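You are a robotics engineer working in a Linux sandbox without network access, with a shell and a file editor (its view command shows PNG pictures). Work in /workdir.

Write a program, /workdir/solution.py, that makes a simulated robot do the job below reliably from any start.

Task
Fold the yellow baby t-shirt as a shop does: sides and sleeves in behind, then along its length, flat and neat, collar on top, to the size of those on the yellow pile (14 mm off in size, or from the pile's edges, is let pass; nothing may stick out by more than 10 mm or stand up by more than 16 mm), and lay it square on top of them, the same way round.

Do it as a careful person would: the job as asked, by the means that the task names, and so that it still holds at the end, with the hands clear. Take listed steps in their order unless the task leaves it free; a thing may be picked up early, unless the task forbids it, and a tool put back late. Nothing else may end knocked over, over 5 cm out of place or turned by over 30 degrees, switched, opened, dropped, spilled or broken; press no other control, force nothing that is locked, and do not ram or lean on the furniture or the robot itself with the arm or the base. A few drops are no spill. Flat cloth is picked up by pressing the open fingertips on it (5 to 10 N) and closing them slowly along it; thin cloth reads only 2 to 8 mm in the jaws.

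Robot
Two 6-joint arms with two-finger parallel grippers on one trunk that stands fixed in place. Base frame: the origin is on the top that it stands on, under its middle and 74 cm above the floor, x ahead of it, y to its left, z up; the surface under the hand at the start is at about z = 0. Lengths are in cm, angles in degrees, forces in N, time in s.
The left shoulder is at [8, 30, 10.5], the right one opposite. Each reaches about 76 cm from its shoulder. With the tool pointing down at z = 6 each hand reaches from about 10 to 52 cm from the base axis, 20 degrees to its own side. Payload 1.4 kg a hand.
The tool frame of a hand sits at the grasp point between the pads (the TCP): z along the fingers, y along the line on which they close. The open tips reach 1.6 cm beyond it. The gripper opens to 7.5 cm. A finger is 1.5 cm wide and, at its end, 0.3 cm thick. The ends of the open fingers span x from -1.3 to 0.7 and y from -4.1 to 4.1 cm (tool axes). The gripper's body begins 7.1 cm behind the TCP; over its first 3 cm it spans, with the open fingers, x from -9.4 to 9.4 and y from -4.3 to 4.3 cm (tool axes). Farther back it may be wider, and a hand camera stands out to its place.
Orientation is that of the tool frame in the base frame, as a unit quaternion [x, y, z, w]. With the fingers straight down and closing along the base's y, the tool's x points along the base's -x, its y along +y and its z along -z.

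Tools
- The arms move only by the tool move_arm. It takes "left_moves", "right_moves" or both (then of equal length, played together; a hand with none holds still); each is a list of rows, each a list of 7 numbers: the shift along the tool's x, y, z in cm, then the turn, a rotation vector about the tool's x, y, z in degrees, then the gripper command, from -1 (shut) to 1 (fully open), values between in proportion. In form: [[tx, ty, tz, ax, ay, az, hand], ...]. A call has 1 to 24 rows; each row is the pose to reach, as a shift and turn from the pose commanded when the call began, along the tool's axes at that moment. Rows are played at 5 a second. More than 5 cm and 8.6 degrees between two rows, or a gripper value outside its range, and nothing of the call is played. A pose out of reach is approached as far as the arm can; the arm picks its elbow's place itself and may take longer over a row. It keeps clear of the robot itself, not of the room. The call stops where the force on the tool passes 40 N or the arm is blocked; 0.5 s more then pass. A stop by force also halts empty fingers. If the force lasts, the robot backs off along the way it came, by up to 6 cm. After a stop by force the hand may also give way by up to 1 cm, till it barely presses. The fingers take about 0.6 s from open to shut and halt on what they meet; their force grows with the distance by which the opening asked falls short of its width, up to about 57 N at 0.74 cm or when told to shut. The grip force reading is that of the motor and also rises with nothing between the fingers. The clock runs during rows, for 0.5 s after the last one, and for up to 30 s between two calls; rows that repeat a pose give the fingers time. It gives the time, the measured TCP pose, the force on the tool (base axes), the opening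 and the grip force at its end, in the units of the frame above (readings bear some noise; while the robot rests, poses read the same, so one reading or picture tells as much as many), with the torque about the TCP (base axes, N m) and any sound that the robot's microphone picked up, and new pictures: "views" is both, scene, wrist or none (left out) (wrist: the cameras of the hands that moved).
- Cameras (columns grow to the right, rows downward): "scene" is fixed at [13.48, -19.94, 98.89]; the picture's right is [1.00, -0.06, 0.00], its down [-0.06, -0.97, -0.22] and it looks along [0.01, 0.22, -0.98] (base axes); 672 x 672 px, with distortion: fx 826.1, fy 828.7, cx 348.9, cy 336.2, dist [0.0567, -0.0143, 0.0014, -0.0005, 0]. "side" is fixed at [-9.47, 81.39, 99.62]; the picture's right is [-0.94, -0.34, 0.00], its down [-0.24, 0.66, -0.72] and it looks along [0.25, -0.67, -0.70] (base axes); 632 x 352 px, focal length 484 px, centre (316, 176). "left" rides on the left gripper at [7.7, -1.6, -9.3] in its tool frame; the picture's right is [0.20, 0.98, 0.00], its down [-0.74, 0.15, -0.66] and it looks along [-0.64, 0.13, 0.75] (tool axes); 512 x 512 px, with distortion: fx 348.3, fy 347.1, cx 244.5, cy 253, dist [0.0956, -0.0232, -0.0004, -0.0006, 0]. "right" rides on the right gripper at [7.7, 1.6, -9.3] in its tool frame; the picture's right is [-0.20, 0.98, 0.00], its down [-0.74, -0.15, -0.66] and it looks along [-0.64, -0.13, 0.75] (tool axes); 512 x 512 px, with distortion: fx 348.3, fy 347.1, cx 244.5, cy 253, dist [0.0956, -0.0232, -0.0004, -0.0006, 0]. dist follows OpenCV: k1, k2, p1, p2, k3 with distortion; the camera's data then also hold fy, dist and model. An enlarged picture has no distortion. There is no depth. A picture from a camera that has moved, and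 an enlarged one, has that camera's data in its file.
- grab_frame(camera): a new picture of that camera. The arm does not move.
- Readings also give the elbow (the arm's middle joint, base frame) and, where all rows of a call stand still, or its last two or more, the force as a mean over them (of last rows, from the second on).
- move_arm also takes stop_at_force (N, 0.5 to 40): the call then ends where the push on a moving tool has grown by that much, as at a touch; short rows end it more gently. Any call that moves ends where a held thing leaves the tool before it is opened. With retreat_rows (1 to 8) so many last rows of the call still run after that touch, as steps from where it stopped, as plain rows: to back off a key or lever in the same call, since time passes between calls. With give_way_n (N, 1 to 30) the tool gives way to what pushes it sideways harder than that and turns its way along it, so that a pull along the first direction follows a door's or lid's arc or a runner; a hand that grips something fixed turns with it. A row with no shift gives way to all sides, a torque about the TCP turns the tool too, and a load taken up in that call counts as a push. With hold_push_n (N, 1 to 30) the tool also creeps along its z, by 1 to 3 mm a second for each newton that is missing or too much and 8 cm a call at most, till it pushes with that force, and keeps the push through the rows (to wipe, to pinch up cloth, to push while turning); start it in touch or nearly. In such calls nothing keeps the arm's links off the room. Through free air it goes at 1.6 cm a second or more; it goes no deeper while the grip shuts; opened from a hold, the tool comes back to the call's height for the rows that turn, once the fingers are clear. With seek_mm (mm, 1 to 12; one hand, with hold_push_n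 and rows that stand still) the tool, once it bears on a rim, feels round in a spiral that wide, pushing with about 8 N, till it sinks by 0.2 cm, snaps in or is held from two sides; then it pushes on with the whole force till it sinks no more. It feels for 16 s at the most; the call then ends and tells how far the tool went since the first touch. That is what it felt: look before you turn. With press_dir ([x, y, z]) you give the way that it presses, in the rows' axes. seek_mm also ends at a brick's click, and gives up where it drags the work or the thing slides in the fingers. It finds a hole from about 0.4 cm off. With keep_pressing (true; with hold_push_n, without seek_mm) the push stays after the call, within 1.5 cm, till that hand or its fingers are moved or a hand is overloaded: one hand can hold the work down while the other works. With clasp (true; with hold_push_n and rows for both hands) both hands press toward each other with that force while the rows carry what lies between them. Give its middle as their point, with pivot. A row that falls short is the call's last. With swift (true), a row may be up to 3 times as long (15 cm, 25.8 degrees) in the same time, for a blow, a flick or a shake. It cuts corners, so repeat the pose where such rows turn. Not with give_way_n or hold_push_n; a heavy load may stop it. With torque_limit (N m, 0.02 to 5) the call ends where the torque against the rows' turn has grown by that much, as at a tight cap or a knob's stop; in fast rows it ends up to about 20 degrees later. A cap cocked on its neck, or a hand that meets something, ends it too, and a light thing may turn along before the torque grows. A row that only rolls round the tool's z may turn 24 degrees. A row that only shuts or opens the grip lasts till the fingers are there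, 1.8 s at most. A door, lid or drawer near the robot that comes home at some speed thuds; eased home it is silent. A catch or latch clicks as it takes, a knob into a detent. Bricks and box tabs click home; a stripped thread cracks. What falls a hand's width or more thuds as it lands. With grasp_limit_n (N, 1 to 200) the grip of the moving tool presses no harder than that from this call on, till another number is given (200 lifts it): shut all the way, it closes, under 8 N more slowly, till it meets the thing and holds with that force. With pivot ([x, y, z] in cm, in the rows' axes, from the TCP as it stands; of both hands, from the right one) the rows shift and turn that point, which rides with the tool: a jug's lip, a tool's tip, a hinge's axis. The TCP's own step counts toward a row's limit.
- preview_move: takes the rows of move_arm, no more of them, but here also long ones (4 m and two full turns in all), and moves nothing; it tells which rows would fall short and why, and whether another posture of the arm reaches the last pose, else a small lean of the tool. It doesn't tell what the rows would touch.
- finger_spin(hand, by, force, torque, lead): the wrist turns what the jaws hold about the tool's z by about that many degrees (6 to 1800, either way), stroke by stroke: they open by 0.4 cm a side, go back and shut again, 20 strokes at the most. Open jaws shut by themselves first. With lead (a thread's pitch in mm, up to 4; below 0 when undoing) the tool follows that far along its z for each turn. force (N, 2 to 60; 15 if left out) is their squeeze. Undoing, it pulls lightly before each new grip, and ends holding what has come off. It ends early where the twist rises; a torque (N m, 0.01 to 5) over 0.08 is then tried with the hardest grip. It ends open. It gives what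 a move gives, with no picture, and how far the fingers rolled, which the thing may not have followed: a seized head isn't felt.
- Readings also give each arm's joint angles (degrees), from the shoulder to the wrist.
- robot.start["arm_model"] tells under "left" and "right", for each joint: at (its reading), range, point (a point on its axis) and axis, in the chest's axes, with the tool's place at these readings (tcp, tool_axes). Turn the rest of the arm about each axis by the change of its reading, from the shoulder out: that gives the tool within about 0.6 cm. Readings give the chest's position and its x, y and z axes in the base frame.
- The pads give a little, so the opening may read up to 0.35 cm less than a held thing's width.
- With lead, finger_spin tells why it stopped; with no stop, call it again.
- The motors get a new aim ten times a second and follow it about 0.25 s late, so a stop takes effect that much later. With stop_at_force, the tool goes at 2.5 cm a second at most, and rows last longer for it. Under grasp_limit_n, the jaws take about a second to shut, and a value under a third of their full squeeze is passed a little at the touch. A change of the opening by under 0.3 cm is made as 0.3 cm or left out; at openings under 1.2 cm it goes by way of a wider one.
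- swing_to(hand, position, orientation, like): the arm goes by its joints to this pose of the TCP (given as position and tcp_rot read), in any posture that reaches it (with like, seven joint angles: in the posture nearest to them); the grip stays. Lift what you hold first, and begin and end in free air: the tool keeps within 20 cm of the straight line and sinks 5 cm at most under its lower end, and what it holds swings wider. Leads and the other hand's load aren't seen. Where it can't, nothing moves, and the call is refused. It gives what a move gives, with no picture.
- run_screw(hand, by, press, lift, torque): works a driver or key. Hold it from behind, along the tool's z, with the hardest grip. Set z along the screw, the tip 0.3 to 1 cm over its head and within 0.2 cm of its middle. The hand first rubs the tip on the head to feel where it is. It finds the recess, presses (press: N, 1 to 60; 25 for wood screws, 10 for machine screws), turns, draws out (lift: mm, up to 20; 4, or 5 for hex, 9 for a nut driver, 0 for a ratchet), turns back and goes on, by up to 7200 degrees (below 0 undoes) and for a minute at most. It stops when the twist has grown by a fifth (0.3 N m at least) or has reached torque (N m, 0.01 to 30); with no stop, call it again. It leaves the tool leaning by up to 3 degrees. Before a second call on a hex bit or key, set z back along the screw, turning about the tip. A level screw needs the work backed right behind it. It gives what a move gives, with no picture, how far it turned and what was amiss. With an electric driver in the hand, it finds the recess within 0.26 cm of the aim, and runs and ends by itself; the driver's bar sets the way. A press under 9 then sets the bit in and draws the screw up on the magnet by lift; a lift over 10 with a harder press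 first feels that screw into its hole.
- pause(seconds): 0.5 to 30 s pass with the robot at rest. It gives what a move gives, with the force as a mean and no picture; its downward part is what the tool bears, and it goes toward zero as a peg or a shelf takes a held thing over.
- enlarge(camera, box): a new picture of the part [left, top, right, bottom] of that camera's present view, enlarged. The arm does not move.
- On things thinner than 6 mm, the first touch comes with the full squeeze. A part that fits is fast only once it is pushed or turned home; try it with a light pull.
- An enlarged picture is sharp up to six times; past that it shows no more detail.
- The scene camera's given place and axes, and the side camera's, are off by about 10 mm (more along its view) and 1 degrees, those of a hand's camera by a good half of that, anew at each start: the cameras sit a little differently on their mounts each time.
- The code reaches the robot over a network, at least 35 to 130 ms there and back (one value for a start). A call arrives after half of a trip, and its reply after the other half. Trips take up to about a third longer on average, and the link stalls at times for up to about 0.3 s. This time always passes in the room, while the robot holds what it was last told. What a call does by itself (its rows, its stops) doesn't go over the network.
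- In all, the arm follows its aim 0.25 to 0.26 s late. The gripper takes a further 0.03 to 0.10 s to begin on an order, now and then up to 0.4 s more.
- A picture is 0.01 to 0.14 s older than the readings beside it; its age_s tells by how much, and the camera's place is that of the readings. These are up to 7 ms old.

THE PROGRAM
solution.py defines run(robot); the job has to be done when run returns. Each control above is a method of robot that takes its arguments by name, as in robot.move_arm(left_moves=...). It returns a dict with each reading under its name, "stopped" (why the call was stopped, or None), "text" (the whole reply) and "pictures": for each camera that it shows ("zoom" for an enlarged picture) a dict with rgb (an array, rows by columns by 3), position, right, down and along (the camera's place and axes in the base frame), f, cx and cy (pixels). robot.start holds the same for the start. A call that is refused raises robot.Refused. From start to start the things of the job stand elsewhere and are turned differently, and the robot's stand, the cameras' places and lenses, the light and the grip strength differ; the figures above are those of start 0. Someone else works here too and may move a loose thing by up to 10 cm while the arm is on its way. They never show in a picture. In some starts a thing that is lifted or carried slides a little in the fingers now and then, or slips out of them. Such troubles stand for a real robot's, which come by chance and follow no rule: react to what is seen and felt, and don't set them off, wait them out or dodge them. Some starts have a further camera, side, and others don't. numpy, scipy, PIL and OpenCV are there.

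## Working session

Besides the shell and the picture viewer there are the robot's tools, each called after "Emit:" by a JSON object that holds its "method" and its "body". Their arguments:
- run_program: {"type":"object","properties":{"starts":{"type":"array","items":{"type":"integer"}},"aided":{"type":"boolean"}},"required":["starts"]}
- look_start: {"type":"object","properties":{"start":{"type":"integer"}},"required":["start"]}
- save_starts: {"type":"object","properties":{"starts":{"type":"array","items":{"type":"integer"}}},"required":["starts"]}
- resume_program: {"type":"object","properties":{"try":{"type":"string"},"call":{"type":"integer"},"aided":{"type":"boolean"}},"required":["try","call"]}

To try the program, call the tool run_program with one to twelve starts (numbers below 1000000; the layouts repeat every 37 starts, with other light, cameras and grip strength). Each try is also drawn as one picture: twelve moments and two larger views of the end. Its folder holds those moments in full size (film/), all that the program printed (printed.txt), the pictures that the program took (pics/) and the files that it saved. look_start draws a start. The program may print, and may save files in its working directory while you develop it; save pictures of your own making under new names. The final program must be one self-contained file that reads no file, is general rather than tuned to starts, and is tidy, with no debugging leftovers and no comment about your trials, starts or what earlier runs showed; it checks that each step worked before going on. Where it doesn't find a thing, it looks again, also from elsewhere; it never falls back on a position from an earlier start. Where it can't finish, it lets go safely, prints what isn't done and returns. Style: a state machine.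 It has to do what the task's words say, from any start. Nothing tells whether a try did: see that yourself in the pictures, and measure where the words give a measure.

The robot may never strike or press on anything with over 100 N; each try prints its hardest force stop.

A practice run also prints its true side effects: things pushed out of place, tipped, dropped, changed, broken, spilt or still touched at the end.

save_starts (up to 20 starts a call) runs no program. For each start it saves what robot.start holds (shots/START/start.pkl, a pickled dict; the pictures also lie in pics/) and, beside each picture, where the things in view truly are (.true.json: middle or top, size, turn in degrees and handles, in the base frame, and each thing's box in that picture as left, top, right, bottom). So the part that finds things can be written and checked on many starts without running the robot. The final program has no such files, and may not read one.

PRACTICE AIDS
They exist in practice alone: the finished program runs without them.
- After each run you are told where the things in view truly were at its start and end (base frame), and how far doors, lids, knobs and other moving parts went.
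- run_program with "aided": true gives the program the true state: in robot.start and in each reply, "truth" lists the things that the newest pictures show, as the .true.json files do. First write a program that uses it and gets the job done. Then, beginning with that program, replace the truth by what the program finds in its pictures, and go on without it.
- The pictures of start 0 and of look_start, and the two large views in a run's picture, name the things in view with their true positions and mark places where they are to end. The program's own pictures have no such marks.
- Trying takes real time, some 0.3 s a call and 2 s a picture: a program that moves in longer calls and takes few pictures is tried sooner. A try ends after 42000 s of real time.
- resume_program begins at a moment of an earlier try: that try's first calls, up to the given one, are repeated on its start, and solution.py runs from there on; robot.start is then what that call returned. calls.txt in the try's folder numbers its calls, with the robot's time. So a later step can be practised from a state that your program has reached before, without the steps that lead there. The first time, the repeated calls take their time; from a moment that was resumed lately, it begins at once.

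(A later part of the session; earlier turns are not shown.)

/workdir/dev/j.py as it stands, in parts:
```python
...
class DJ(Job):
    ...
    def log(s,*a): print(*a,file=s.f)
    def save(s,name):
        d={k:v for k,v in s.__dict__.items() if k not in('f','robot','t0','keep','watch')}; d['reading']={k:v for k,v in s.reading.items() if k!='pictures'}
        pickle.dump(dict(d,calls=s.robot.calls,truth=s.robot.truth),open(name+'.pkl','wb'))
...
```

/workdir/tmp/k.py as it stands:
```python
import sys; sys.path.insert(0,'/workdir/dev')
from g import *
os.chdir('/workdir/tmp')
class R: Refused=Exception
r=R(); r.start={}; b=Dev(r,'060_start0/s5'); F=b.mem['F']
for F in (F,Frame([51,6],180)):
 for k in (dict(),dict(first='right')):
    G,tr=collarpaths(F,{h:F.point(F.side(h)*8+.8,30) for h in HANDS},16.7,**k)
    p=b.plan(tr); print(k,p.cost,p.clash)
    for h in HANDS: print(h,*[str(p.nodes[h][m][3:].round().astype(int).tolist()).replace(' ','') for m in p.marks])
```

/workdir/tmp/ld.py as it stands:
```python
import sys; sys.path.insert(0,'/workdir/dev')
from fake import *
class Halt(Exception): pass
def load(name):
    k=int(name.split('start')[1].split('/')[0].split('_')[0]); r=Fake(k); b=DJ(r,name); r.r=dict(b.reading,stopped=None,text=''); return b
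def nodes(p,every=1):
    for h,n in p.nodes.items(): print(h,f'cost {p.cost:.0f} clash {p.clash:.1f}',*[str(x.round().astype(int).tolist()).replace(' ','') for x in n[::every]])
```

View /workdir/tmp/a.jpg

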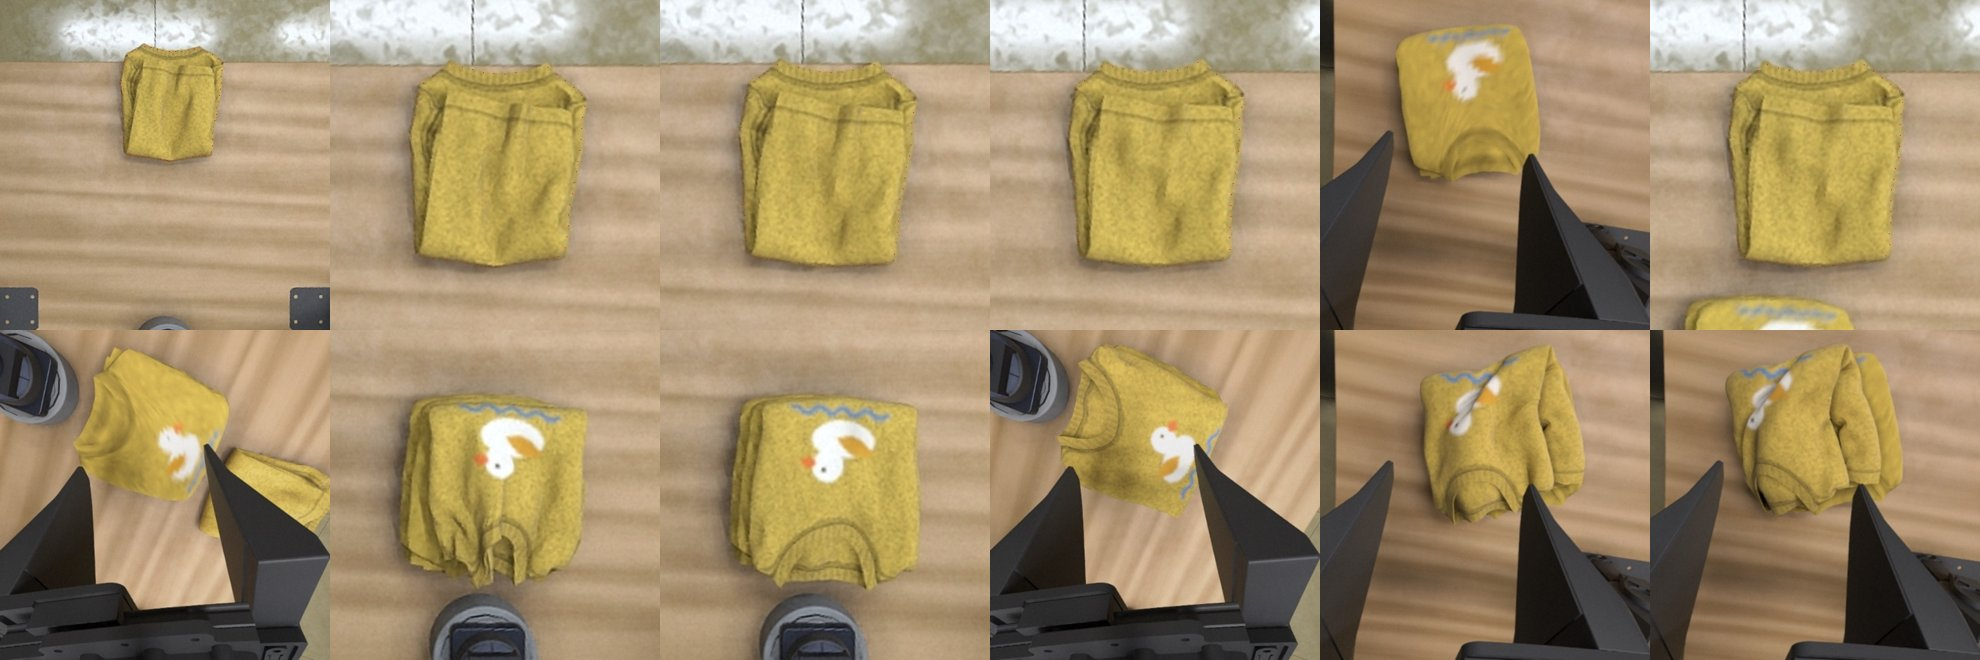

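```bash
cd /workdir; for r in 130_start13 130_start14 130_start27 130_start30 131_start18 131_start19 131_start43 131_start71 131_start76; do echo $r; grep -E "NOTE (square|end|I |Q )" runs/$r/log.txt | tail -4| cut -c1-170; done; python3 - <<'E'
from PIL import Image
import glob
R='130_start13 130_start14 130_start27 130_start30 131_start18 131_start19 131_start43 131_start71 131_start76'.split()
W=330
im=Image.new('RGB',(W*5,W*2))
for i,r in enumerate(R):
    fs=sorted(glob.glob(f'runs/{r}/p*.jpg'))
    im.paste(Image.open(fs[-2]).crop((60,0,400,340)).resize((W,W)),(i%5*W,i//5*W))
im.save('tmp/a.jpg',quality=85)
E
```

```text
130_start13
NOTE square top 8.7 mid [ 0.7 -0.8] neck [0.3 7.8] c [8.4,-8.4] [-6.7,-8.3] [-7.3,6.6] [8.4,6.6] p [0. 0.] 0
NOTE Q [-0.2 -0.4] [-0.1 -0.4] [ 0.4 -5. ]
NOTE I [16.4 17.4]
NOTE end top 8.7 mid [ 0.4 -0.9] neck [-0.1  7.6] c [-6.9,-8.4] [-7.8,6.4] [8.4,6.5] [8.2,-8.5] P [ 0.4 -0.3] 0 [-1.7,0.3] [-1.1,0.7]
130_start14
NOTE square top 9.1 mid [ 0.3 -0.9] neck [1.7 7.2] c [-6.2,-9.0] [-8.3,5.2] [7.5,6.8] [8.0,-7.5] p [0. 0.] 0
NOTE Q [-0.8 -0.2] [ 0.4 -0.7] [ 0.  -5.1]
NOTE I [18.5 17.5]
NOTE end top 9.4 mid [-1.  -1.1] neck [-0.6  6.9] c [6.9,-7.3] [-6.9,-9.2] [-9.5,4.7] [6.9,6.6] P [ 0.  -0.9] -1 [-0.7,0.4] [-0.2,0.7]
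130_start27
NOTE square top 9.1 mid [ 0.6 -0.6] neck [-0.2  7.7] c [7.5,-8.2] [-6.4,-7.8] [-6.9,7.5] [8.1,7.3] p [0. 0.] 0
NOTE Q [0.3 0.2] [ 0.4 -0.7] [-1.5 -4.5]
NOTE I [16.6 16.8]
NOTE end top 9.0 mid [ 0.2 -0.5] neck [-1.6  7.5] c [-6.3,-8.3] [-8.2,6.8] [7.1,8.0] [7.5,-7.8] P [-0.4 -0. ] 0 [-1.3,0.3] [-0.5,0.7]
130_start30
NOTE square top 9.1 mid [ 1.4 -1. ] neck [0.  7.8] c [9.0,-8.2] [-5.3,-8.4] [-6.5,6.5] [8.7,6.6] p [0. 0.] 0
NOTE Q [0.4 0.2] [ 0.4 -0.8] [-1. -5.]
NOTE I [16.8 16.5]
NOTE end top 9.0 mid [ 0.7 -0.8] neck [-0.6  7.7] c [8.4,-7.8] [-5.9,-8.2] [-6.8,7.1] [8.1,6.8] P [0.7 1. ] -1 [-0.2,0.4] [0.4,0.9]
131_start18
NOTE square top 9.0 mid [ 0.9 -0.7] neck [1.4 8.1] c [8.3,-7.4] [-6.1,-8.2] [-5.5,7.1] [8.6,6.5] p [0. 0.] 0
NOTE Q [-0.6  0.4] [ 0.1 -0.4] [ 0.1 -5. ]
NOTE I [16.7 17.4]
NOTE end top 9.2 mid [ 0.6 -0.8] neck [0.6 8.1] c [8.2,-7.3] [-6.1,-8.4] [-5.9,7.1] [8.4,6.8] P [ 1.1 -0.1] -4 [-0.3,0.4] [0.4,1.1]
131_start19
NOTE Q [-0.3 -0.5] [ 0.2 -0.3] [-0.9 -5.1]
NOTE I [16.5 17.5]
NOTE I [16.6 17.6]
NOTE end top 8.8 mid [ 0.8 -1. ] neck [1.  8.3] c [7.9,-8.4] [-6.2,-8.7] [-6.4,7.7] [8.9,5.7] P [0.8 0.2] -1 [-0.4,0.4] [0.3,1.1]
131_start43
NOTE square top 9.1 mid [ 1.8 -0.4] neck [0.2 8.2] c [-5.1,-8.0] [-5.8,7.4] [8.8,7.0] [8.6,-7.7] p [0. 0.] 0
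NOTE Q [ 0.5 -0.1] [ 0.5 -0.7] [-0.3 -5.2]
NOTE square top 9.0 mid [ 2.2 -0.4] neck [1.  8.3] c [-4.9,-7.9] [-5.4,7.5] [9.6,6.9] [8.9,-7.9] p [0. 0.] 0
NOTE Q [ 0.9 -0.4] [ 1.2 -0.6] [ 0.  -5.2]
131_start71
NOTE square top 9.1 mid [ 1.3 -0.2] neck [0.9 9. ] c [-5.2,-7.6] [-5.0,8.2] [8.6,6.4] [8.1,-7.9] p [0. 0.] 0
NOTE Q [0.9 0.2] [0.8 0.2] [ 0.5 -4.2]
NOTE I [16.5 17.5]
NOTE end top 9.1 mid [ 0.7 -0.6] neck [-0.2  8.3] c [7.8,-7.9] [-5.5,-8.4] [-6.6,7.3] [7.2,7.0] P [0.5 0.5] -2 [-0.2,0.3] [0.4,1.1]
131_start76
NOTE square top 9.0 mid [ 1.1 -0.2] neck [-0.7  8.4] c [-5.6,-8.0] [-6.9,7.3] [8.5,6.8] [7.5,-8.0] p [0. 0.] 0
NOTE Q [0.9 0.2] [ 0.5 -0.3] [-0.8 -4.7]
NOTE I [16.4 17.4]
NOTE end top 9.0 mid [-0.6 -0.7] neck [-3.4  7.6] c [6.5,-7.9] [-6.8,-8.3] [-9.2,6.6] [7.0,6.7] P [-1.3  0.2] -2 [-0.3,0.3] [0.4,1.1]
```

View /workdir/tmp/a.jpg

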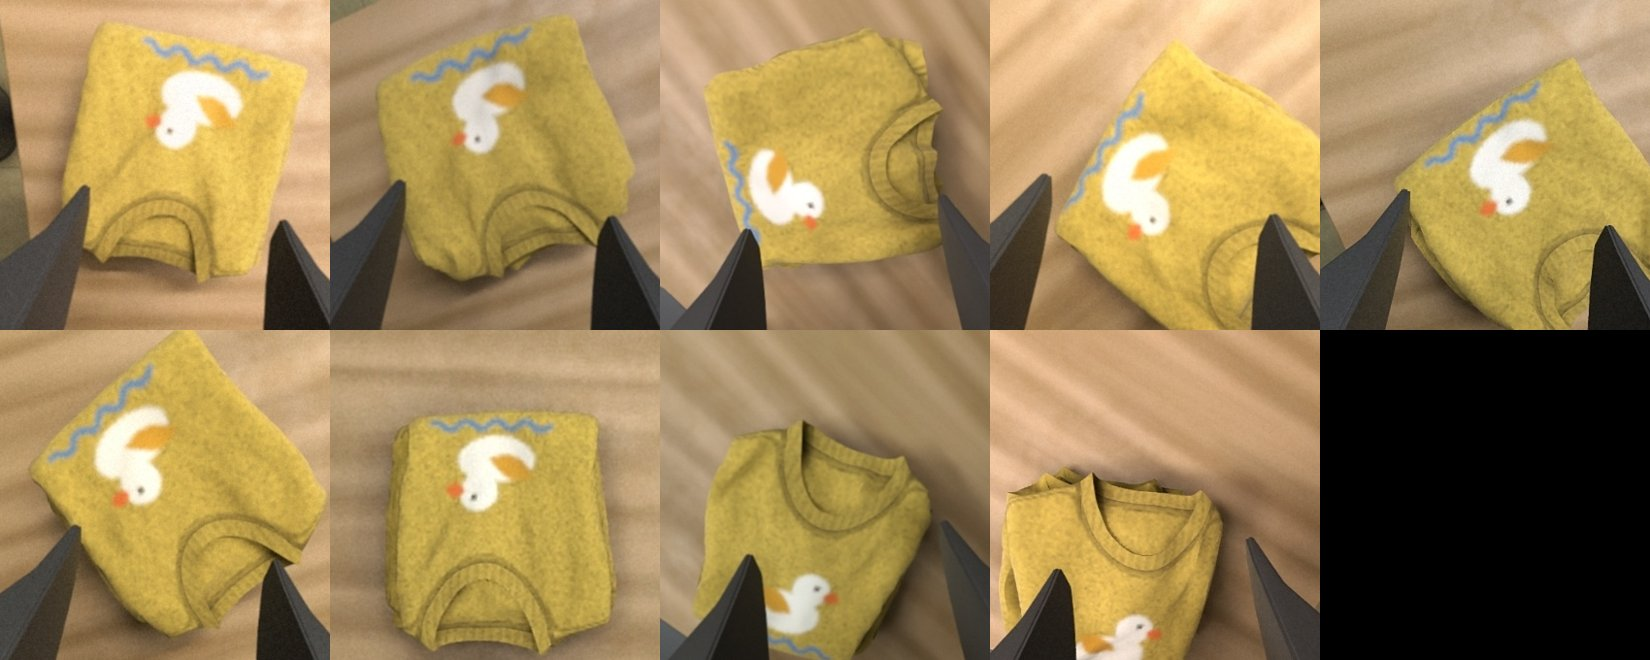

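```bash
cd /workdir; awk '/STATE stack call 183/{f=1} /STATE turn_packet call 199/{f=0} f' runs/131_start68/log.txt | cut -c1-250; grep -h "TROUBLE" runs/1[12]*_start*/log.txt runs/13*_start*/log.txt | cut -c1-110 | sort | uniq -c | sort -rn | head -20; cat src/motion.py
```

```text
STATE stack call 183
SHIRT 17 256 top=3.9 z=1.2 open=0.29
NOTE K [15.5 18.4] -184
  plan cost=1 clash=-1.6
  #185 t=486 w=3234 |r [37.7 -1.6 21.8] d=[-0.  -0.1  0.1] [-78.  -1.  28.] o=7.47 f=-4.1
OVER [38.  0.] [38.  -0.  35.7]
  plan cost=1 clash=-1.5
  #186 t=492 w=3238 |r [ 15.  -49.9  13.6] d=[ 0.   0.1 -0.4] [-36.   9.  -2.] o=7.47 f=2.1
NOTE V [-0.1  0.1] -1.2
  plan cost=69 clash=0.5
  #188 t=502 w=3250 |r [13.3 -6.1  4.1] d=[ 0. -0.  0.] [160.  12.  32.] o=5.47 f=0.6 |l [14.2  7.4  4. ] d=[ 0.   0.2 -0. ] [-166.    8.  -33.] o=5.38 f=2.2
  plan cost=51 clash=0.5
  #190 t=505 w=3263 |l [14.1  7.3  1.9] d=[-0.   0.1  0.8] [-166.    8.  -33.] o=5.38 f=12.8 |r [13.2 -6.1  2.3] d=[-0.2  0.   1.2] [160.  12.  32.] o=5.47 f=17.6
  #191 t=506 w=3288 |l [14.6  5.3  2. ] d=[-0.   0.4 -0.2] [-166.    8.  -33.] o=5.38 f=4.8 |r [14.1 -4.2  2.3] d=[-0.  -0.2 -0.3] [160.  12.  32.] o=5.47 f=-1.9
  #192 t=508 w=3330 |l [14.5  4.8  1.6] d=[0. 0. 0.] [-167.    8.  -34.] o=1.02 f=0.1 |r [14.2 -3.7  2. ] d=[0. 0. 0.] [159.  12.  33.] o=0.96 f=0.2
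PINCH calls 2 ('l', 1.02) ('r', 0.96)
TROUBLE stopped in row 5 (right hand): the arm was blocked (arm near the robot's body); the commanded pose is now the measured one
  #193 t=514 w=3478 |l [14.6  4.8  1.5] d=[ 0.1  0.  -0. ] [-167.    8.  -34.] o=2.52 f=0.2 |r [14.1 -3.7  2. ] d=[-0.  0.  0.] [159.  12.  33.] o=2.46 f=0.0
  #194 t=515 w=3502 |l [14.1  6.3  2.5] d=[-0.1  0.1 -0.1] [-167.    8.  -34.] o=2.52 f=-2.0 |r [13.6 -5.1  2.8] d=[ 0.  -0.  -0.2] [159.  12.  33.] o=2.46 f=-0.5
  #195 t=516 w=3524 |l [14.1  6.7  6.3] d=[-0.1  0.6 -0.2] [-167.    8.  -34.] o=2.52 f=-2.8 |r [13.6 -5.2  6.6] d=[-0.1 -0.1 -0.4] [159.  12.  33.] o=2.46 f=-3.0
  plan cost=4 clash=-1.6
  #197 t=523 w=3531 |l [15.1 50.1 14.4] d=[0.1 0.1 0.4] [-24.   1.  10.] o=2.52 f=3.4 |r [ 15.2 -50.1  13.8] d=[ 0.2 -0.1 -0.2] [24.  1. -2.] o=2.46 f=3.1
STATE check_stack call 199
     63 TROUBLE no clear path for the arms
     38 TROUBLE the pile is not found
     15 TROUBLE a pose is out of reach
     14 TROUBLE the fingers do not get hold of the cloth
      6 TROUBLE the shirt does not lie square on the pile
      6 TROUBLE the pile cannot be pushed to its place
      5 TROUBLE the folded shirt is rumpled
      4 TROUBLE the left fingertips are not seen
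      2 TROUBLE the shirt has not all come onto the pile
      2 TROUBLE stopped in row 5 (right hand): the arm was blocked (arm near the robot's body); the commanded pose is 
      2 TROUBLE stopped in row 4 (right hand): the force on the tool passed its limit at 40 N (the readings are from a
      2 TROUBLE stopped in row 2 (left hand): the arm was blocked (arm near the other arm); the commanded pose is now 
      2 TROUBLE forced
      1 TROUBLE the right side is not folded straight
      1 TROUBLE the folded shirt measures 19.1 by 17.3 cm
      1 TROUBLE the folded shirt measures 18.9 by 18.4 cm
      1 TROUBLE the folded shirt measures 15.4 by 13.1 cm
      1 TROUBLE the folded shirt measures 14.4 by 18.9 cm
      1 TROUBLE the folded shirt measures 13.9 by 18.6 cm
      1 TROUBLE stopped in row 8 (right hand): the held thing left the tool; the commanded pose is now the measured on
import copy
import re
from collections import Counter

import cv2
import numpy as np
from scipy import ndimage, optimize
from scipy.spatial.transform import Rotation

HANDS = ("left", "right")
SIDE = {"left": 1, "right": -1}
OTHER = {"left": "right", "right": "left"}
PILE_HALF, PILE_HEIGHT = np.array([8.15, 8.9]), 6


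class Trouble(Exception):
    """A step did not go as it should."""


# ---------------------------------------------------------------- geometry

def heading(degrees):
    angle = np.radians(degrees)
    return np.stack([np.cos(angle), np.sin(angle)], -1)


def bearing(vector):
    vector = np.asarray(vector)
    return np.degrees(np.arctan2(vector[..., 1], vector[..., 0]))


def wrap(degrees, period=360):
    return (degrees + period / 2) % period - period / 2


def unit(vector):
    return np.asarray(vector) / max(np.linalg.norm(vector), 1e-9)


def at(point, height):
    return np.array([point[0], point[1], height], float)


def distance(a, b):
    return float(np.linalg.norm(np.subtract(a, b)))


class Frame:
    """Coordinates on the table: across to the left, and along toward the collar."""

    def __init__(self, origin, angle):
        self.origin, self.angle = np.array(origin, float), float(angle)
        self.up, self.left = heading(angle), heading(angle + 90)

    def point(self, across, along):
        return self.origin + np.multiply.outer(across, self.left) + np.multiply.outer(along, self.up)

    def local(self, points):
        return (np.asarray(points) - self.origin) @ np.array([self.left, self.up]).T

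    def shifted(self, across, along, turn=0):
        return Frame(self.point(across, along), self.angle + turn)

    def side(self, hand):
        """The sign of across on this hand's side."""
        return SIDE[hand] * np.sign(self.left[1])


# ---------------------------------------------------------------- arms

DOWN = Rotation.from_quat([0, 1, 0, 0])
TIP = np.array([0, 0, 1.6])
# Balls (x, y, z, radius) round the left hand, from its fingertips, in tool axes.
HAND_BALLS = np.array([[-.5, 3, -4.6, 2.5], [-.5, -3, -4.6, 2.5], [-7, 3.5, -9, 2.5], [-7, -3.5, -9, 2.5],
                       [-2.5, 0, -10, 4], [8.7, -1.8, -12.4, 1.6], [-4.6, 0, -17, 4.2]])
RADII = np.r_[HAND_BALLS[:, 3], 4, 5.2, 3.8, 3.8, 7, 4.5, 4.5, 5]
# Between the two arms, the corners of the wrist motors count too.
OUTER_RADII = RADII + .7 * (np.arange(len(RADII)) == len(HAND_BALLS))
# Capsules (end, end, radius) round the left half of the robot's fixed parts.
BODY = (((.8, 0, 0), (-.3, 0, 5.7), 5.4), ((-.3, 0, 5.7), (-9, 0, 39), 3.2),
        ((6, 30, 0), (6, 30, 11.8), 6.5), ((5.5, 23.6, 3.5), (5.5, 36.4, 3.5), 5.4))
FARTHEST_X = 55.5


def tool_rotation(turns):
    """Tool orientations from rows of (yaw, lean of the fingers along x, along y)."""
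    yaw, along_x, along_y = np.radians(np.atleast_2d(turns)).T
    zero = 0 * yaw
    return (Rotation.from_rotvec(np.c_[along_y, -along_x, zero])
            * Rotation.from_rotvec(np.c_[zero, zero, yaw]) * DOWN)


def tool_turns(rotation):
    """The inverse of tool_rotation."""
    fingers = rotation.apply([0, 0, 1])
    lean = np.degrees(np.arccos(np.clip(-fingers[2], -1, 1))) * unit(fingers[:2])
    upright = (tool_rotation([0, *lean])[0] * DOWN.inv()).inv() * rotation
    return np.r_[bearing(-upright.apply([1, 0, 0])), lean]


def turn_between(nodes, others):
    """The angle that the tool would turn through from each node to the other, at its fastest rate."""
    shares = np.linspace(0, 1, 5)[:, None, None]
    rotations = [tool_rotation(turns[:, 3:]) for turns in nodes + shares * (others - nodes)]
    return 4 * np.degrees(np.max([(a.inv() * b).magnitude() for a, b in zip(rotations, rotations[1:])], 0))


def body_gap(balls):
    centres = balls[..., :9, :].copy()
    centres[..., 1] = np.abs(centres[..., 1])
    gap = np.inf
    for start, end, radius in BODY:
        axis = np.subtract(end, start)
        share = np.clip((centres - start) @ axis / (axis @ axis), 0, 1)
        apart = np.linalg.norm(centres - start - share[..., None] * axis, axis=-1)
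        gap = np.minimum(gap, (apart - radius - RADII[:9]).min((-1, -2)))
    return gap


def rear_gap(balls):
    """Clearance of forearm, elbow and upper arm from the unseen space behind the arms' outer sides."""
    x, y, z = np.moveaxis(balls[..., 9:, :], -1, 0)
    beyond = np.stack([.92 * (x - 3) + .4 * z, 44 - np.abs(y), z - 28])
    return (np.linalg.norm(np.maximum(beyond, 0), axis=0) + np.minimum(beyond.max(0), 0) - RADII[9:]).min(-1)


def arm_gap(balls, others):
    squares = (balls ** 2).sum(-1)[..., None] + (others ** 2).sum(-1)[:, None] - 2 * balls @ others.transpose(0, 2, 1)
    return (np.sqrt(np.maximum(squares, 0)) - OUTER_RADII[:, None] - OUTER_RADII).min((-1, -2, -3))


class Arm:
    """Closed-form kinematics of one arm, whose joints may stand at offsets from their readings."""

    def __init__(self, model, chest):
        joints = [0, 1, 3, 4, 5, 6]
        self.point, self.axis = (np.array(model["point"]) + chest)[joints], np.array(model["axis"])[joints]
        self.range, self.at = np.array(model["range"])[joints], np.array(model["at"])[joints]
        axes, point, axis = np.array(model["tool_axes"]).T, self.point, self.axis
        self.tip, self.rotation = np.array(model["tcp"]) + chest + axes @ TIP, Rotation.from_matrix(axes)
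        wrist = point[5] + axis[5] * ((point[4] - point[5]) @ axis[5])
        self.base, self.wrist = point[0][:2], axes.T @ (wrist - self.tip) * [1, 0, 1]
        chain = np.array([[distance(p[:2], self.base), p[2]] for p in (*point[1:4], wrist)])
        self.shoulder, self.links = chain[0], np.linalg.norm(np.diff(chain, axis=0), axis=1)
        self.sign = np.round([axis[0][2], 1, 1, 1, axis[4][0], axis[5][2]])
        self.zero, self.offsets, self.shift = np.zeros(6), np.zeros(6), np.zeros(3)
        self.zero = self.at - self.solve(self.tip, axes[None])[0][0]

    def with_errors(self, errors):
        """This arm with six joint offsets, and with its fingertips off by the other three errors at the first pose."""
        arm = copy.copy(self)
        arm.offsets = errors[:6]
        arm.shift = self.tip + errors[6:] - arm.forward(self.at[None])[0][0]
        return arm

    def forward(self, angles):
        """The fingertips and the tool's orientation at rows of joint readings."""
        tip, rotation = self.tip, self.rotation
        for point, axis, change in zip(self.point[::-1], self.axis[::-1], (angles + self.offsets - self.at).T[::-1]):
            turn = Rotation.from_rotvec(np.outer(change, axis), degrees=True)
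            tip, rotation = point + turn.apply(tip - point), turn * rotation
        return tip + self.shift, rotation

    def radial(self, point):
        return bearing(np.asarray(point)[..., :2] - self.base)

    def solve(self, tip, axes):
        """Joint readings, their least margin to a limit, and the balls round the arm."""
        upper, fore, last = self.links
        wrist = tip - self.shift + axes @ self.wrist
        reach = np.linalg.norm(wrist[:, :2] - self.base, axis=1)
        out = (wrist[:, :2] - self.base) / reach[:, None]
        fingers = axes[:, :, 2]
        sideways = fingers[:, 1] * out[:, 0] - fingers[:, 0] * out[:, 1]
        pitch = np.arctan2(fingers[:, 2], (fingers[:, :2] * out).sum(1))
        pitch -= 2 * np.pi * (pitch > np.pi / 2)
        knuckle = np.c_[reach - last * np.cos(pitch), wrist[:, 2] - last * np.sin(pitch)]
        span = knuckle - self.shoulder
        cosine = ((span ** 2).sum(1) - upper ** 2 - fore ** 2) / (2 * upper * fore)
        bend = np.arccos(np.clip(cosine, -1, 1))
        rise = np.arctan2(span[:, 1], span[:, 0]) + np.arctan2(fore * np.sin(bend), upper + fore * np.cos(bend))
        normal = np.c_[-np.sin(pitch)[:, None] * out, np.cos(pitch)]
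        roll = np.arctan2(-(axes[:, :, 1] * normal).sum(1), -(axes[:, :, 0] * normal).sum(1))
        angles = np.degrees(np.c_[np.arctan2(out[:, 1], out[:, 0]), -rise, bend, rise - bend - pitch,
                                  np.arcsin(np.clip(sideways, -1, 1)), roll]) * self.sign + self.zero - self.offsets
        margin = np.minimum(angles - self.range[:, 0], self.range[:, 1] - angles).min(1)
        margin = np.minimum.reduce([margin, 300 * (.995 - np.abs(cosine)), 4 * (reach - 5)])
        elbow = self.shoulder + upper * np.c_[np.cos(rise), np.sin(rise)]
        shoulder, elbow, knuckle = (np.c_[self.base + p[:, :1] * out, p[:, 1]]
                                    for p in (0 * elbow + self.shoulder, elbow, knuckle))
        hand = tip[..., None, :] + (axes @ (HAND_BALLS[:, :3] * [1, np.sign(self.base[1]), 1]).T).transpose(0, 2, 1)
        links = [wrist + 6 * normal, knuckle, .7 * knuckle + .3 * elbow, .4 * knuckle + .6 * elbow, elbow,
                 .7 * elbow + .3 * shoulder, .45 * elbow + .55 * shoulder, .2 * elbow + .8 * shoulder]
        return angles, margin, np.concatenate([hand, np.stack(links, 1)], 1)


# ---------------------------------------------------------------- planning and moving

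# Weights on straying from the wished yaw, lean along the jaws' line and lean across it, and on swapping the fingers.
FREE, LOOSE, HOLD, STEADY = (0, .1, .1, 0), (.1, .1, .1, 0), (1, .4, .4, 0), (1, 1, 1, 0)
EXACT, AIMED, TOUCH, LEVEL = (3, 6, 6, 0), (20, 40, 40, 500), (4, 80, 4, 0), (150, 200, 400, 0)
YAW_STEPS, LEAN_STEPS = np.arange(-180, 180, 15.), np.arange(-40, 41, 8.)
STRAYS = np.stack(np.meshgrid(YAW_STEPS, LEAN_STEPS, LEAN_STEPS, indexing="ij"), -1)


class Stop:
    """A place on a hand's path: fingertips, the line the jaws close on, and the fingers' lean."""

    def __init__(self, tip, jaws=None, firm=FREE, lean=(0, 0), speed=22):
        self.tip, self.lean = np.array(tip, float), np.array(lean, float)
        self.jaws, self.firm, self.speed = jaws, firm, speed

    def shifted(self, by):
        return Stop(self.tip + by, self.jaws, self.firm, self.lean, self.speed)


class Plan:
    """Nodes (tip, yaw, lean) for each hand; marks are the nodes of the stops."""

    def __init__(self, nodes, speeds, marks, cost, clash):
        self.nodes, self.speeds, self.marks, self.cost, self.clash = nodes, speeds, marks, cost, clash
        self.done = 0

    @property
    def feasible(self):
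        return self.clash < .8


class Motion:
    """Plans hand orientations that keep the arms clear, and plays the paths."""

    def __init__(self, robot):
        self.robot, self.reading = robot, robot.start
        chest = np.array(robot.start["chest position"])
        self.model = {h: Arm(robot.start["arm_model"][h], chest) for h in HANDS}
        self.arm = dict(self.model)
        self.aim = {h: self.measured(h) for h in HANDS}
        self.grip = {h: self.opening(h) for h in HANDS}
        self.pile, self.pile_top, self.farthest, self.astray = None, PILE_HEIGHT, FARTHEST_X, set()

    def opening(self, hand):
        return self.reading[hand + "_opening"]

    def read_pose(self, hand):
        rotation = Rotation.from_quat([self.reading[hand + "_tcp_rot"]])
        return np.array(self.reading[hand + "_position"]) + rotation.apply(TIP), rotation

    def joints(self, hand):
        tip, rotation = self.read_pose(hand)
        return self.model[hand].solve(tip, rotation.as_matrix())[0]

    def true_node(self, hand, joints):
        tip, rotation = self.arm[hand].forward(joints)
        return np.r_[tip[0], tool_turns(rotation[0])]

    def measured(self, hand):
        return self.true_node(hand, self.joints(hand))

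    def tip(self, hand):
        return self.measured(hand)[:3]

    def commands(self, hand, nodes):
        """The TCP places and orientations to ask for, so that the hand truly gets to these nodes."""
        joints = self.arm[hand].solve(nodes[:, :3], tool_rotation(nodes[:, 3:]).as_matrix())[0]
        tips, rotations = self.model[hand].forward(joints)
        return tips - rotations.apply(TIP), rotations

    def correct(self, hand, errors):
        """From now on, allow for these errors of an arm."""
        aim = self.aim[hand]
        joints = self.arm[hand].solve(aim[:3], tool_rotation(aim[3:]).as_matrix())[0]
        self.arm[hand] = self.model[hand].with_errors(errors)
        self.aim[hand] = self.true_node(hand, joints)

    def postures(self, hand, tip, axes):
        """The joints' margin, and the balls round the arm both as it truly stands and as the robot reads it."""
        joints, margin, balls = self.arm[hand].solve(tip, axes)
        tip, rotation = self.model[hand].forward(joints)
        return margin, np.stack([balls, self.model[hand].solve(tip, rotation.as_matrix())[2]], 1)

    def balls(self, hand, node):
        return self.postures(hand, node[:3], tool_rotation(node[3:]).as_matrix())[1][0]

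    def plan(self, paths):
        """paths gives equally many stops for each hand that moves."""
        steps, marks = [], []
        for i in range(len(next(iter(paths.values())))):
            count = 1
            for hand, path in paths.items():
                way = distance(path[i].tip, path[i - 1].tip if i else self.aim[hand][:3])
                free = FREE in (path[i].firm, path[max(i - 1, 0)].firm)
                turn = 0 if free else abs(wrap(path[i].jaws - path[max(i - 1, 0)].jaws))
                count = max(count, int(np.ceil(max(way / 5, turn / 40))), 4 * (free and (i == 0 or way > 8)),
                            6 * (path[i].firm == AIMED))
            steps.append(count)
            marks.append(sum(steps))
        wishes = {h: self.wishes(h, path, marks) for h, path in paths.items()}
        options = {h: [self.options(h, *node) for node in zip(*wishes[h])] for h in paths}
        balls = {h: [self.balls(h, self.aim[h])] * marks[-1] if h not in paths else None for h in HANDS}
        best = None
        for first in paths:
            nodes, costs, trial = {}, {}, dict(balls)
            for hand in (first, OTHER[first], first) if len(paths) == 2 else (first,):
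                nodes[hand], trial[hand], costs[hand] = self.search(
                    hand, wishes[hand][0], options[hand], trial[OTHER[hand]])
            cost, clash = sum(c[0] for c in costs.values()), max(c[1] for c in costs.values())
            if best is None or cost < best.cost:
                speeds = np.repeat([stop.speed for stop in paths[first]], steps)
                best = Plan(nodes, speeds, marks, cost, clash)
            if clash <= 0:
                break
        return best

    def wishes(self, hand, path, marks):
        """The wished node, and its weights, at each step of the path; free moves bow round the arm's foot."""
        arm, start, steps = self.arm[hand], self.aim[hand], np.arange(1, marks[-1] + 1)
        stops = np.array([np.r_[start[:3], start[4:]]] + [
            np.r_[s.tip, s.lean + (s.firm[1] <= 1) * np.clip(2 * (s.tip[2] - 13), 0, 50) * heading(arm.radial(s.tip))]
            for s in path])
        nodes = np.array([np.interp(steps, [0] + marks, column) for column in stops.T]).T
        places, yaws, before, radials = [0], [start[3]], None, arm.radial(stops)
        for stop, mark in zip(path, marks):
            if stop.jaws is not None or mark == marks[-1]:
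                yaw = arm.radial(stop.tip) if stop.jaws is None else stop.jaws + 90
                if stop.firm == AIMED:
                    change = np.diff(wrap([start[3], yaw] - radials[[0, -1]]) + radials[[0, -1]])[0]
                elif before is not None and FREE not in (before.firm, stop.firm):
                    change = wrap(stop.jaws - before.jaws)
                else:
                    change = wrap(yaw - yaws[-1], 180)
                places.append(mark)
                yaws.append(yaws[-1] + change)
                before = stop
        firm = np.array([FREE] + [stop.firm for stop in path])
        ahead = np.searchsorted(marks, steps) + 1
        weights = np.where(np.isin(steps, marks)[:, None], firm[ahead], np.minimum(firm[ahead], firm[ahead - 1]))
        reach = np.interp(steps, [0] + marks, np.linalg.norm(stops[:, :2] - arm.base, axis=1))
        turn = np.interp(steps, [0] + marks, radials)
        free = weights[:, 0] == 0
        nodes[free, :2] = (arm.base + reach[:, None] * heading(turn))[free]
        return np.insert(nodes, 3, np.interp(steps, places, yaws), axis=1), weights

    def options(self, hand, node, weights):
        """Cost, clearance and balls of every orientation near the wished one, and how fast the yaw may stray."""
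        strays = STRAYS.reshape(-1, 3)
        usable = np.flatnonzero(np.abs(wrap(strays[:, 0], 180)) <= (45 if weights[0] else 90))
        margin, balls = self.postures(hand, node[:3], tool_rotation(node[3:] + strays[usable]).as_matrix())
        keep = margin >= min(-3, np.sort(margin)[-30])
        usable, strays, margin, balls = usable[keep], strays[usable[keep]], margin[keep], balls[keep]
        under = balls[:, 0, 2:12, 2] - RADII[2:12]
        if self.pile is not None:
            beyond = np.abs(self.pile.local(balls[:, 0, 2:12, :2])) - PILE_HALF
            beside = np.linalg.norm(np.maximum(beyond, 0), axis=-1) - RADII[2:12] - 2
            under = np.minimum(under, np.maximum(beside, under - self.pile_top - 1.5))
        gap = np.minimum.reduce([body_gap(balls), rear_gap(balls[:, 0]), under.min(1) + .5, (margin - 5) / 2,
                                 self.farthest - (balls[:, 0, :, 0] + RADII).max(1) + 1.5])
        along = (strays[:, 1:] * heading(node[3] + strays[:, 0] + 90)).sum(1)
        across = (strays[:, 1:] ** 2).sum(1) - along ** 2
        cost = (weights[0] * (wrap(strays[:, 0], 180) / 20) ** 2 + (weights[1] * along ** 2 + weights[2] * across) / 400
                + weights[3] * (np.abs(strays[:, 0]) > 90) + .1 * (wrap(node[3] + strays[:, 0] - self.arm[hand].radial(node)) / 90) ** 2)
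        return usable, cost, gap, balls, 60 if weights[0] < 1 else 15

    def search(self, hand, wishes, options, others):
        """The cheapest smooth chain of orientations, by dynamic programming."""
        yaw_change = np.abs(wrap(YAW_STEPS[:, None] - YAW_STEPS))
        lean_cost = ((LEAN_STEPS[:, None] - LEAN_STEPS) / 16) ** 2
        changes = [((yaw_change / 45) ** 2 + 1e4 * (yaw_change > option[4]), lean_cost, lean_cost) for option in options]
        total = np.full(STRAYS.shape[:3], 1e6)
        total[tuple(np.array(total.shape) // 2)] = 0
        tables, gaps = [], []
        for k, (usable, cost, gap, balls, _) in enumerate(options):
            if others is not None:
                gap = np.minimum(gap, arm_gap(balls, others[k]) - .5)
            for axis, change in enumerate(changes[k]):
                total = np.moveaxis((np.moveaxis(total, axis, -1)[..., None] + change).min(-2), -1, axis)
            own = np.full(total.size, 1e5)
            own[usable] = cost + 4 * np.maximum(0, 1.5 - gap) ** 2
            total = total + own.reshape(total.shape)
            tables.append(total)
            gaps.append(gap)
        nodes, balls, clash, onward = [], [], -np.inf, 0
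        for k in reversed(range(len(options))):
            best = np.argmin(tables[k] + onward)
            i, j, m = np.unravel_index(best, total.shape)
            onward = changes[k][0][i][:, None, None] + lean_cost[j][:, None] + lean_cost[m]
            option = min(np.searchsorted(options[k][0], best), len(gaps[k]) - 1)
            nodes.insert(0, wishes[k] + np.r_[0, 0, 0, STRAYS[i, j, m]])
            balls.insert(0, options[k][3][option])
            clash = max(clash, -gaps[k][option] if options[k][0][option] == best else 99)
        nodes = np.array([self.aim[hand]] + nodes)
        nodes[:, 3] = np.degrees(np.unwrap(np.radians(nodes[:, 3])))
        between = np.linspace(nodes[:-1], nodes[1:], 5, axis=1).reshape(-1, 6)
        joints = self.arm[hand].solve(between[:, :3], tool_rotation(between[:, 3:]).as_matrix())[0]
        unwinds = np.abs(np.diff(joints, axis=0)).max() > 140
        return nodes, balls, (total.min() + 1e3 * unwinds, 99 if unwinds else clash)

    def play(self, plan, upto=-1, **options):
        """Go on along a plan up to one of its stops."""
        if not plan.feasible:
            raise Trouble("no clear path for the arms")
        first, last = plan.done, plan.marks[upto]
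        nodes = {h: np.vstack([self.aim[h], n[first + 1:last + 1]]) for h, n in plan.nodes.items()}
        for n in nodes.values():
            n[0, 3] = n[1, 3] + wrap(n[0, 3] - n[1, 3])
        rows = np.full(last - first, 1e-3)
        for n in nodes.values():
            shifts = np.linalg.norm(np.diff(n[:, :3], axis=0), axis=1)
            rows = np.maximum.reduce([rows, shifts * 5 / plan.speeds[first:last], turn_between(n[:-1], n[1:]) / 7.5])
        clock = np.r_[0, np.cumsum(rows)]
        ends = clock[[0] + [m - first for m in plan.marks if first < m <= last]]
        times = np.concatenate([np.linspace(a, b, int(np.ceil(b - a)) + 1)[1:] for a, b in zip(ends, ends[1:])])
        plan.done = last
        self.send({h: np.array([np.interp(times, clock, c) for c in n.T]).T for h, n in nodes.items()}, **options)

    def go(self, paths, **options):
        self.play(self.plan(paths), **options)

    def shift(self, shifts, rows=1, **options):
        """A short straight move with the orientation kept."""
        self.send({h: self.aim[h] + np.linspace(0, np.r_[by, 0, 0, 0], rows + 1)[1:] for h, by in shifts.items()},
                  **options)

    def send(self, nodes, opening=None, over=1, views="none", **options):
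        """Play nodes as rows; the jaws go to the opening over the first rows."""
        detours = 0
        while count := len(next(iter(nodes.values()))):
            moves, grips = {}, {}
            for hand, n in nodes.items():
                places, rotations = self.commands(hand, np.vstack([self.aim[hand], n[:24]]))
                back = rotations[0].inv()
                grips[hand] = np.interp(np.arange(1, len(places)), [0, over],
                                        [self.grip[hand], self.grip[hand] if opening is None else opening])
                moves[hand + "_moves"] = np.c_[back.apply(places[1:] - places[0]),
                                               (back * rotations[1:]).as_rotvec(degrees=True),
                                               np.clip(grips[hand] / 3.75 - 1, -1, 1)].tolist()
            try:
                self.reading = self.robot.move_arm(**moves, **options, views=views if count <= 24 else "none")
            except self.robot.Refused as refusal:
                raise Trouble(f"move refused: {refusal}")
            short = re.search(r"out of reach[^\n]*?row (\d+)[^\n]*?short by ([\d.]+)", self.reading["text"])
            row = int(short.group(1)) if short else min(count, 24)
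            for hand, n in nodes.items():
                self.aim[hand], self.grip[hand] = n[row - 1].copy(), grips[hand][row - 1]
                if self.reading["stopped"] or f"{hand} hand out of reach" in self.reading["text"]:
                    kept = 3 * (not self.reading["stopped"] and float(short.group(2)) < .8)
                    self.aim[hand][kept:] = self.measured(hand)[kept:]
                    self.astray.add(hand)
            if self.reading["stopped"]:
                raise Trouble(self.reading["stopped"])
            if not short:
                nodes = {h: n[24:] for h, n in nodes.items()}
                continue
            detours += 1
            if row >= count and all(distance(self.aim[h][:3], n[-1, :3]) < 1.5 for h, n in nodes.items()):
                return
            if detours > 3:
                raise Trouble("a pose is out of reach")
            nodes = self.rejoined({h: n[min(row + 1, count - 1):] for h, n in nodes.items()})

    def settle(self):
        """After a move was cut short, command the intended pose anew, since rows count from the last command."""
        while self.astray:
            hand = self.astray.pop()
            places, rotations = self.commands(hand, self.aim[hand][None])
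            try:
                self.reading = self.robot.swing_to(
                    hand=hand, position=places[0].tolist(), orientation=rotations[0].as_quat().tolist(),
                    like=list(self.reading[hand + "_joint angles"]))
            except self.robot.Refused:
                self.aim[hand] = self.measured(hand)

    def rejoined(self, nodes):
        """Nodes with rows put before them that lead there from the present pose."""
        steps = {}
        for hand, n in nodes.items():
            self.aim[hand][3] = n[0, 3] + wrap(self.aim[hand][3] - n[0, 3])
            steps[hand] = n[0] - self.aim[hand]
        rows = 1 + int(max(max(np.linalg.norm(s[:3]) / 3, np.linalg.norm(s[3:]) / 5) for s in steps.values()))
        return {h: np.vstack([np.linspace(self.aim[h], n[0], rows + 1)[1:], n[1:]]) for h, n in nodes.items()}
```

```bash
cd /workdir; cat > tmp/c5.py <<'E'
import re,glob,numpy as np
R=[]
for f in glob.glob('runs/1[23]*_start*/log.txt'):
    for l in open(f):
        for m in re.finditer(r'\|([lr]) \[([^\]]*)\] d=\[([^\]]*)\] \[([^\]]*)\] o=(\S+) f=(\S+)',l):
            p,d,a=(np.array(m.group(i).split(),float) for i in(2,3,4))
            r=np.hypot(p[0]-6,p[1]-(30 if m.group(1)=='l' else -30))
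            if np.hypot(*a[1:])<10 and d[2]>.5: R.append((r,d[2],float(m.group(6)),p[2],np.hypot(*d[:2])))
R=np.array(R)
for lo in range(14,52,4):
    s=R[(R[:,0]>=lo)&(R[:,0]<lo+4)]
    print(lo+2,*[f'd{np.mean(t[:,1]):.1f}:f{np.mean(t[:,2]):.1f}±{np.std(t[:,2]):.0f}(n{len(t)})' for a,b in((.5,1),(1,1.5),(1.5,2),(2,2.5),(2.5,5)) if len(t:=s[(s[:,1]>=a)&(s[:,1]<b)])>2], 'k',round(s[:,1]@s[:,2]/(s[:,1]@s[:,1]),1) if len(s) else '')
E
python3 tmp/c5.py; for r in 131_start76 131_start71 131_start75; do awk '/STATE fetch_pile/{f=1} /STATE stack/{f=0} f' runs/$r/log.txt | grep -E "PILE|\[ ?[0-9.-]+ +[0-9.-]+ +[4-8]\.[0-9 ]\]" | cut -c1-110; done; cat dev/k.py; cat tmp/d13.py
```

```text
16 d0.7:f8.0±1(n6) d1.2:f12.9±1(n5) d2.1:f21.3±0(n3) k 10.4
20 d0.8:f9.1±1(n11) d1.1:f11.5±2(n60) d1.7:f14.1±3(n19) d2.0:f16.5±2(n6) k 9.4
24 d0.8:f6.4±3(n22) d1.1:f9.7±2(n70) d1.7:f11.4±4(n10) d2.1:f14.1±5(n11) k 7.7
28 d0.8:f5.7±2(n15) d1.1:f8.0±3(n37) d1.7:f9.6±2(n6) d2.1:f12.7±2(n8) d2.8:f11.4±5(n5) k 5.8
32 d0.8:f5.7±2(n112) d1.1:f6.8±2(n135) d1.5:f9.8±1(n4) d2.1:f10.6±1(n3) d2.8:f13.8±2(n15) k 5.9
36 d0.8:f4.7±1(n58) d1.1:f5.4±2(n94) d1.5:f7.1±1(n5) k 4.9
40 d0.8:f3.5±2(n55) d1.1:f5.4±2(n86) k 4.8
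44 d0.9:f3.8±1(n9) d1.1:f4.0±2(n43) d1.5:f3.9±2(n5) d3.0:f10.8±2(n14) k 3.5
48 d1.2:f3.5±2(n16) k 2.3
52 d1.0:f4.7±3(n5) k 4.2
PILE [ 22.8 -35.2] 25 ([22.6, -35.2, 5.0], 25.0)
  #169 t=433 w=2887 |r [37.8 -0.3  5.3] d=[-0.4 -1.5  3. ] [8. 0. 0.] o=7.45 f=8.9
  #170 t=434 w=2891 |r [38.4  1.8  5.3] d=[-0.2 -0.9  3. ] [7. 0. 0.] o=7.51 f=12.4
  #171 t=436 w=2895 |r [38.4  1.7  5.4] d=[-0.  -0.1  3.1] [8. 0. 0.] o=7.49 f=7.5
PILE [38.3  1.2] 357
PILE [ 25. -35.] 22 ([24.9, -35.1, 5.0], 22.0)
  #163 t=408 w=2564 |r [38.3 -0.1  5.3] d=[ 0.1 -1.3  3. ] [-36.   0.   0.] o=7.49 f=8.0
  #164 t=409 w=2568 |r [38.2  1.2  5.3] d=[ 0.  -1.3  3. ] [-36.   0.   0.] o=7.49 f=12.5
  #165 t=411 w=2572 |r [38.3  1.1  5.4] d=[ 0.1 -0.1  3.1] [-36.   0.   0.] o=7.49 f=13.6
PILE [38.   0.8] 358
PILE [23.4 52.4] 197 ([23.5, 52.0, 5.0], 196.0)
  #164 t=411 w=2349 |l [16.   2.5  5.5] d=[-0.9  2.7  2.7] [-26.   0.   0.] o=7.45 f=14.6
  #165 t=412 w=2353 |l [16.3 -0.3  5.5] d=[-1.5  2.5  2.8] [-25.   0.   0.] o=7.45 f=10.3
  #166 t=413 w=2356 |l [16.2 -0.3  5.4] d=[-0.   0.   2.7] [-26.   0.   0.] o=7.5 f=16.8
PILE [16.1 -0.4] 178
"""flip study"""
from j import *
class Done(Exception): pass
class K(DJ):
    def snap(s,hands,half=14):
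        c=np.mean([s.tip(h) for h in hands],0)
        s.n+=1; s.picture(f'p{s.n:02d}',s.scene(),Frame(c[:2],0),13,c[2])
        if s.stop_at is not None and s.last.done>=s.last.marks[s.stop_at]: raise Done
    stop_at=None
    def wr(s,hands=HANDS):
        for h in hands:
            v=View(s.robot.grab_frame(camera=h)['pictures'][h]); m=np.clip(v.pixels(s.tip(h)).astype(int),150,362)
            s.n+=1; cv2.imwrite(f'p{s.n:02d}.jpg',v.rgb[m[1]-150:m[1]+150,m[0]-150:m[0]+150,::-1])
    def tr(s,tag='',side=None):
        s.robot.grab_frame(camera='scene'); T=s.things()
        s.log('TR',tag,*[f"{x['centre']}{x.get('yaw','')}" for x in sorted(T,key=lambda x:-x['centre'][2]) if 't-shirt' in x['name']])
        if side is not None: s.n+=1; s.side(f'p{s.n:02d}',side,20)
    def rel(s,tag=''):
        T={}
        for cam in ('side','scene','right','left'):
            try: s.robot.grab_frame(camera=cam)
            except Exception: continue
            T.update({(x['name'][:6],x['name'][0]=='f' and round(x['centre'][2])):x for x in s.things() if 't-shirt' in x['name']})
            if ('folded',5) in T and ('yellow',False) in T: break
        else: return s.log('REL',tag,'?',list(T))
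        P,x=T['folded',5],T['yellow',False]; F=Frame(P['centre'][:2],P['yaw']+90); f=lambda p:','.join(f'{v:.1f}' for v in F.local(p[:2]))
        C=sorted(x['corners'],key=lambda c:tuple(np.sign(F.local(c[:2]))[::-1]))
        s.log('REL',tag,'pile',P['centre'][:2],round(F.angle),'| mid',f(x['centre']),'n',f(x['neck']),'c',*map(f,C),'z',x['top_z'],'| low',*[f(T[k]['centre']) for k in (('folded',3),('folded',1)) if k in T])
        return F
from ld import *
import glob,re
# every state of a run, dry: prints the worst plan played
run,pat=sys.argv[1],sys.argv[2]
for f in sorted(glob.glob(f'/workdir/runs/{run}*/*.pkl')):
    st=re.sub(r'_\d+\.pkl','',f.split('/')[-1])
    if not re.fullmatch(pat,st): continue
    b=load(f[14:-4]); b.find_shirt=lambda *a,**k:b.shape; b.confirm=lambda s:None; b.offset=lambda h,s:np.zeros(2); b.find_pile=lambda:None; b.pinch=lambda g:None
    b.from_above=lambda *a:b.shape; P=[]; play=b.play; b.play=lambda p,*a,**k:(P.append((p.cost,p.clash)),play(p,*a,**k))
    if st=='stack':
        fit=FOLDED.fit; job.FOLDED.fit=lambda *a:b.pile
        if not b.toward_robot: b.pile=Frame(b.pile.origin+(float(os.environ.get('X',.8)),0),b.pile.angle)
    try: r=getattr(b,st)(); r=r and r.__name__
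    except Trouble as e: r='T '+str(e)
    if st=='stack': job.FOLDED.fit=fit
    print(f[18:-4].replace('start',''),'>',r,*([f'{max(p[0] for p in P):.0f} {max(p[1] for p in P):.1f}'] if P else []),end=' | ')
```

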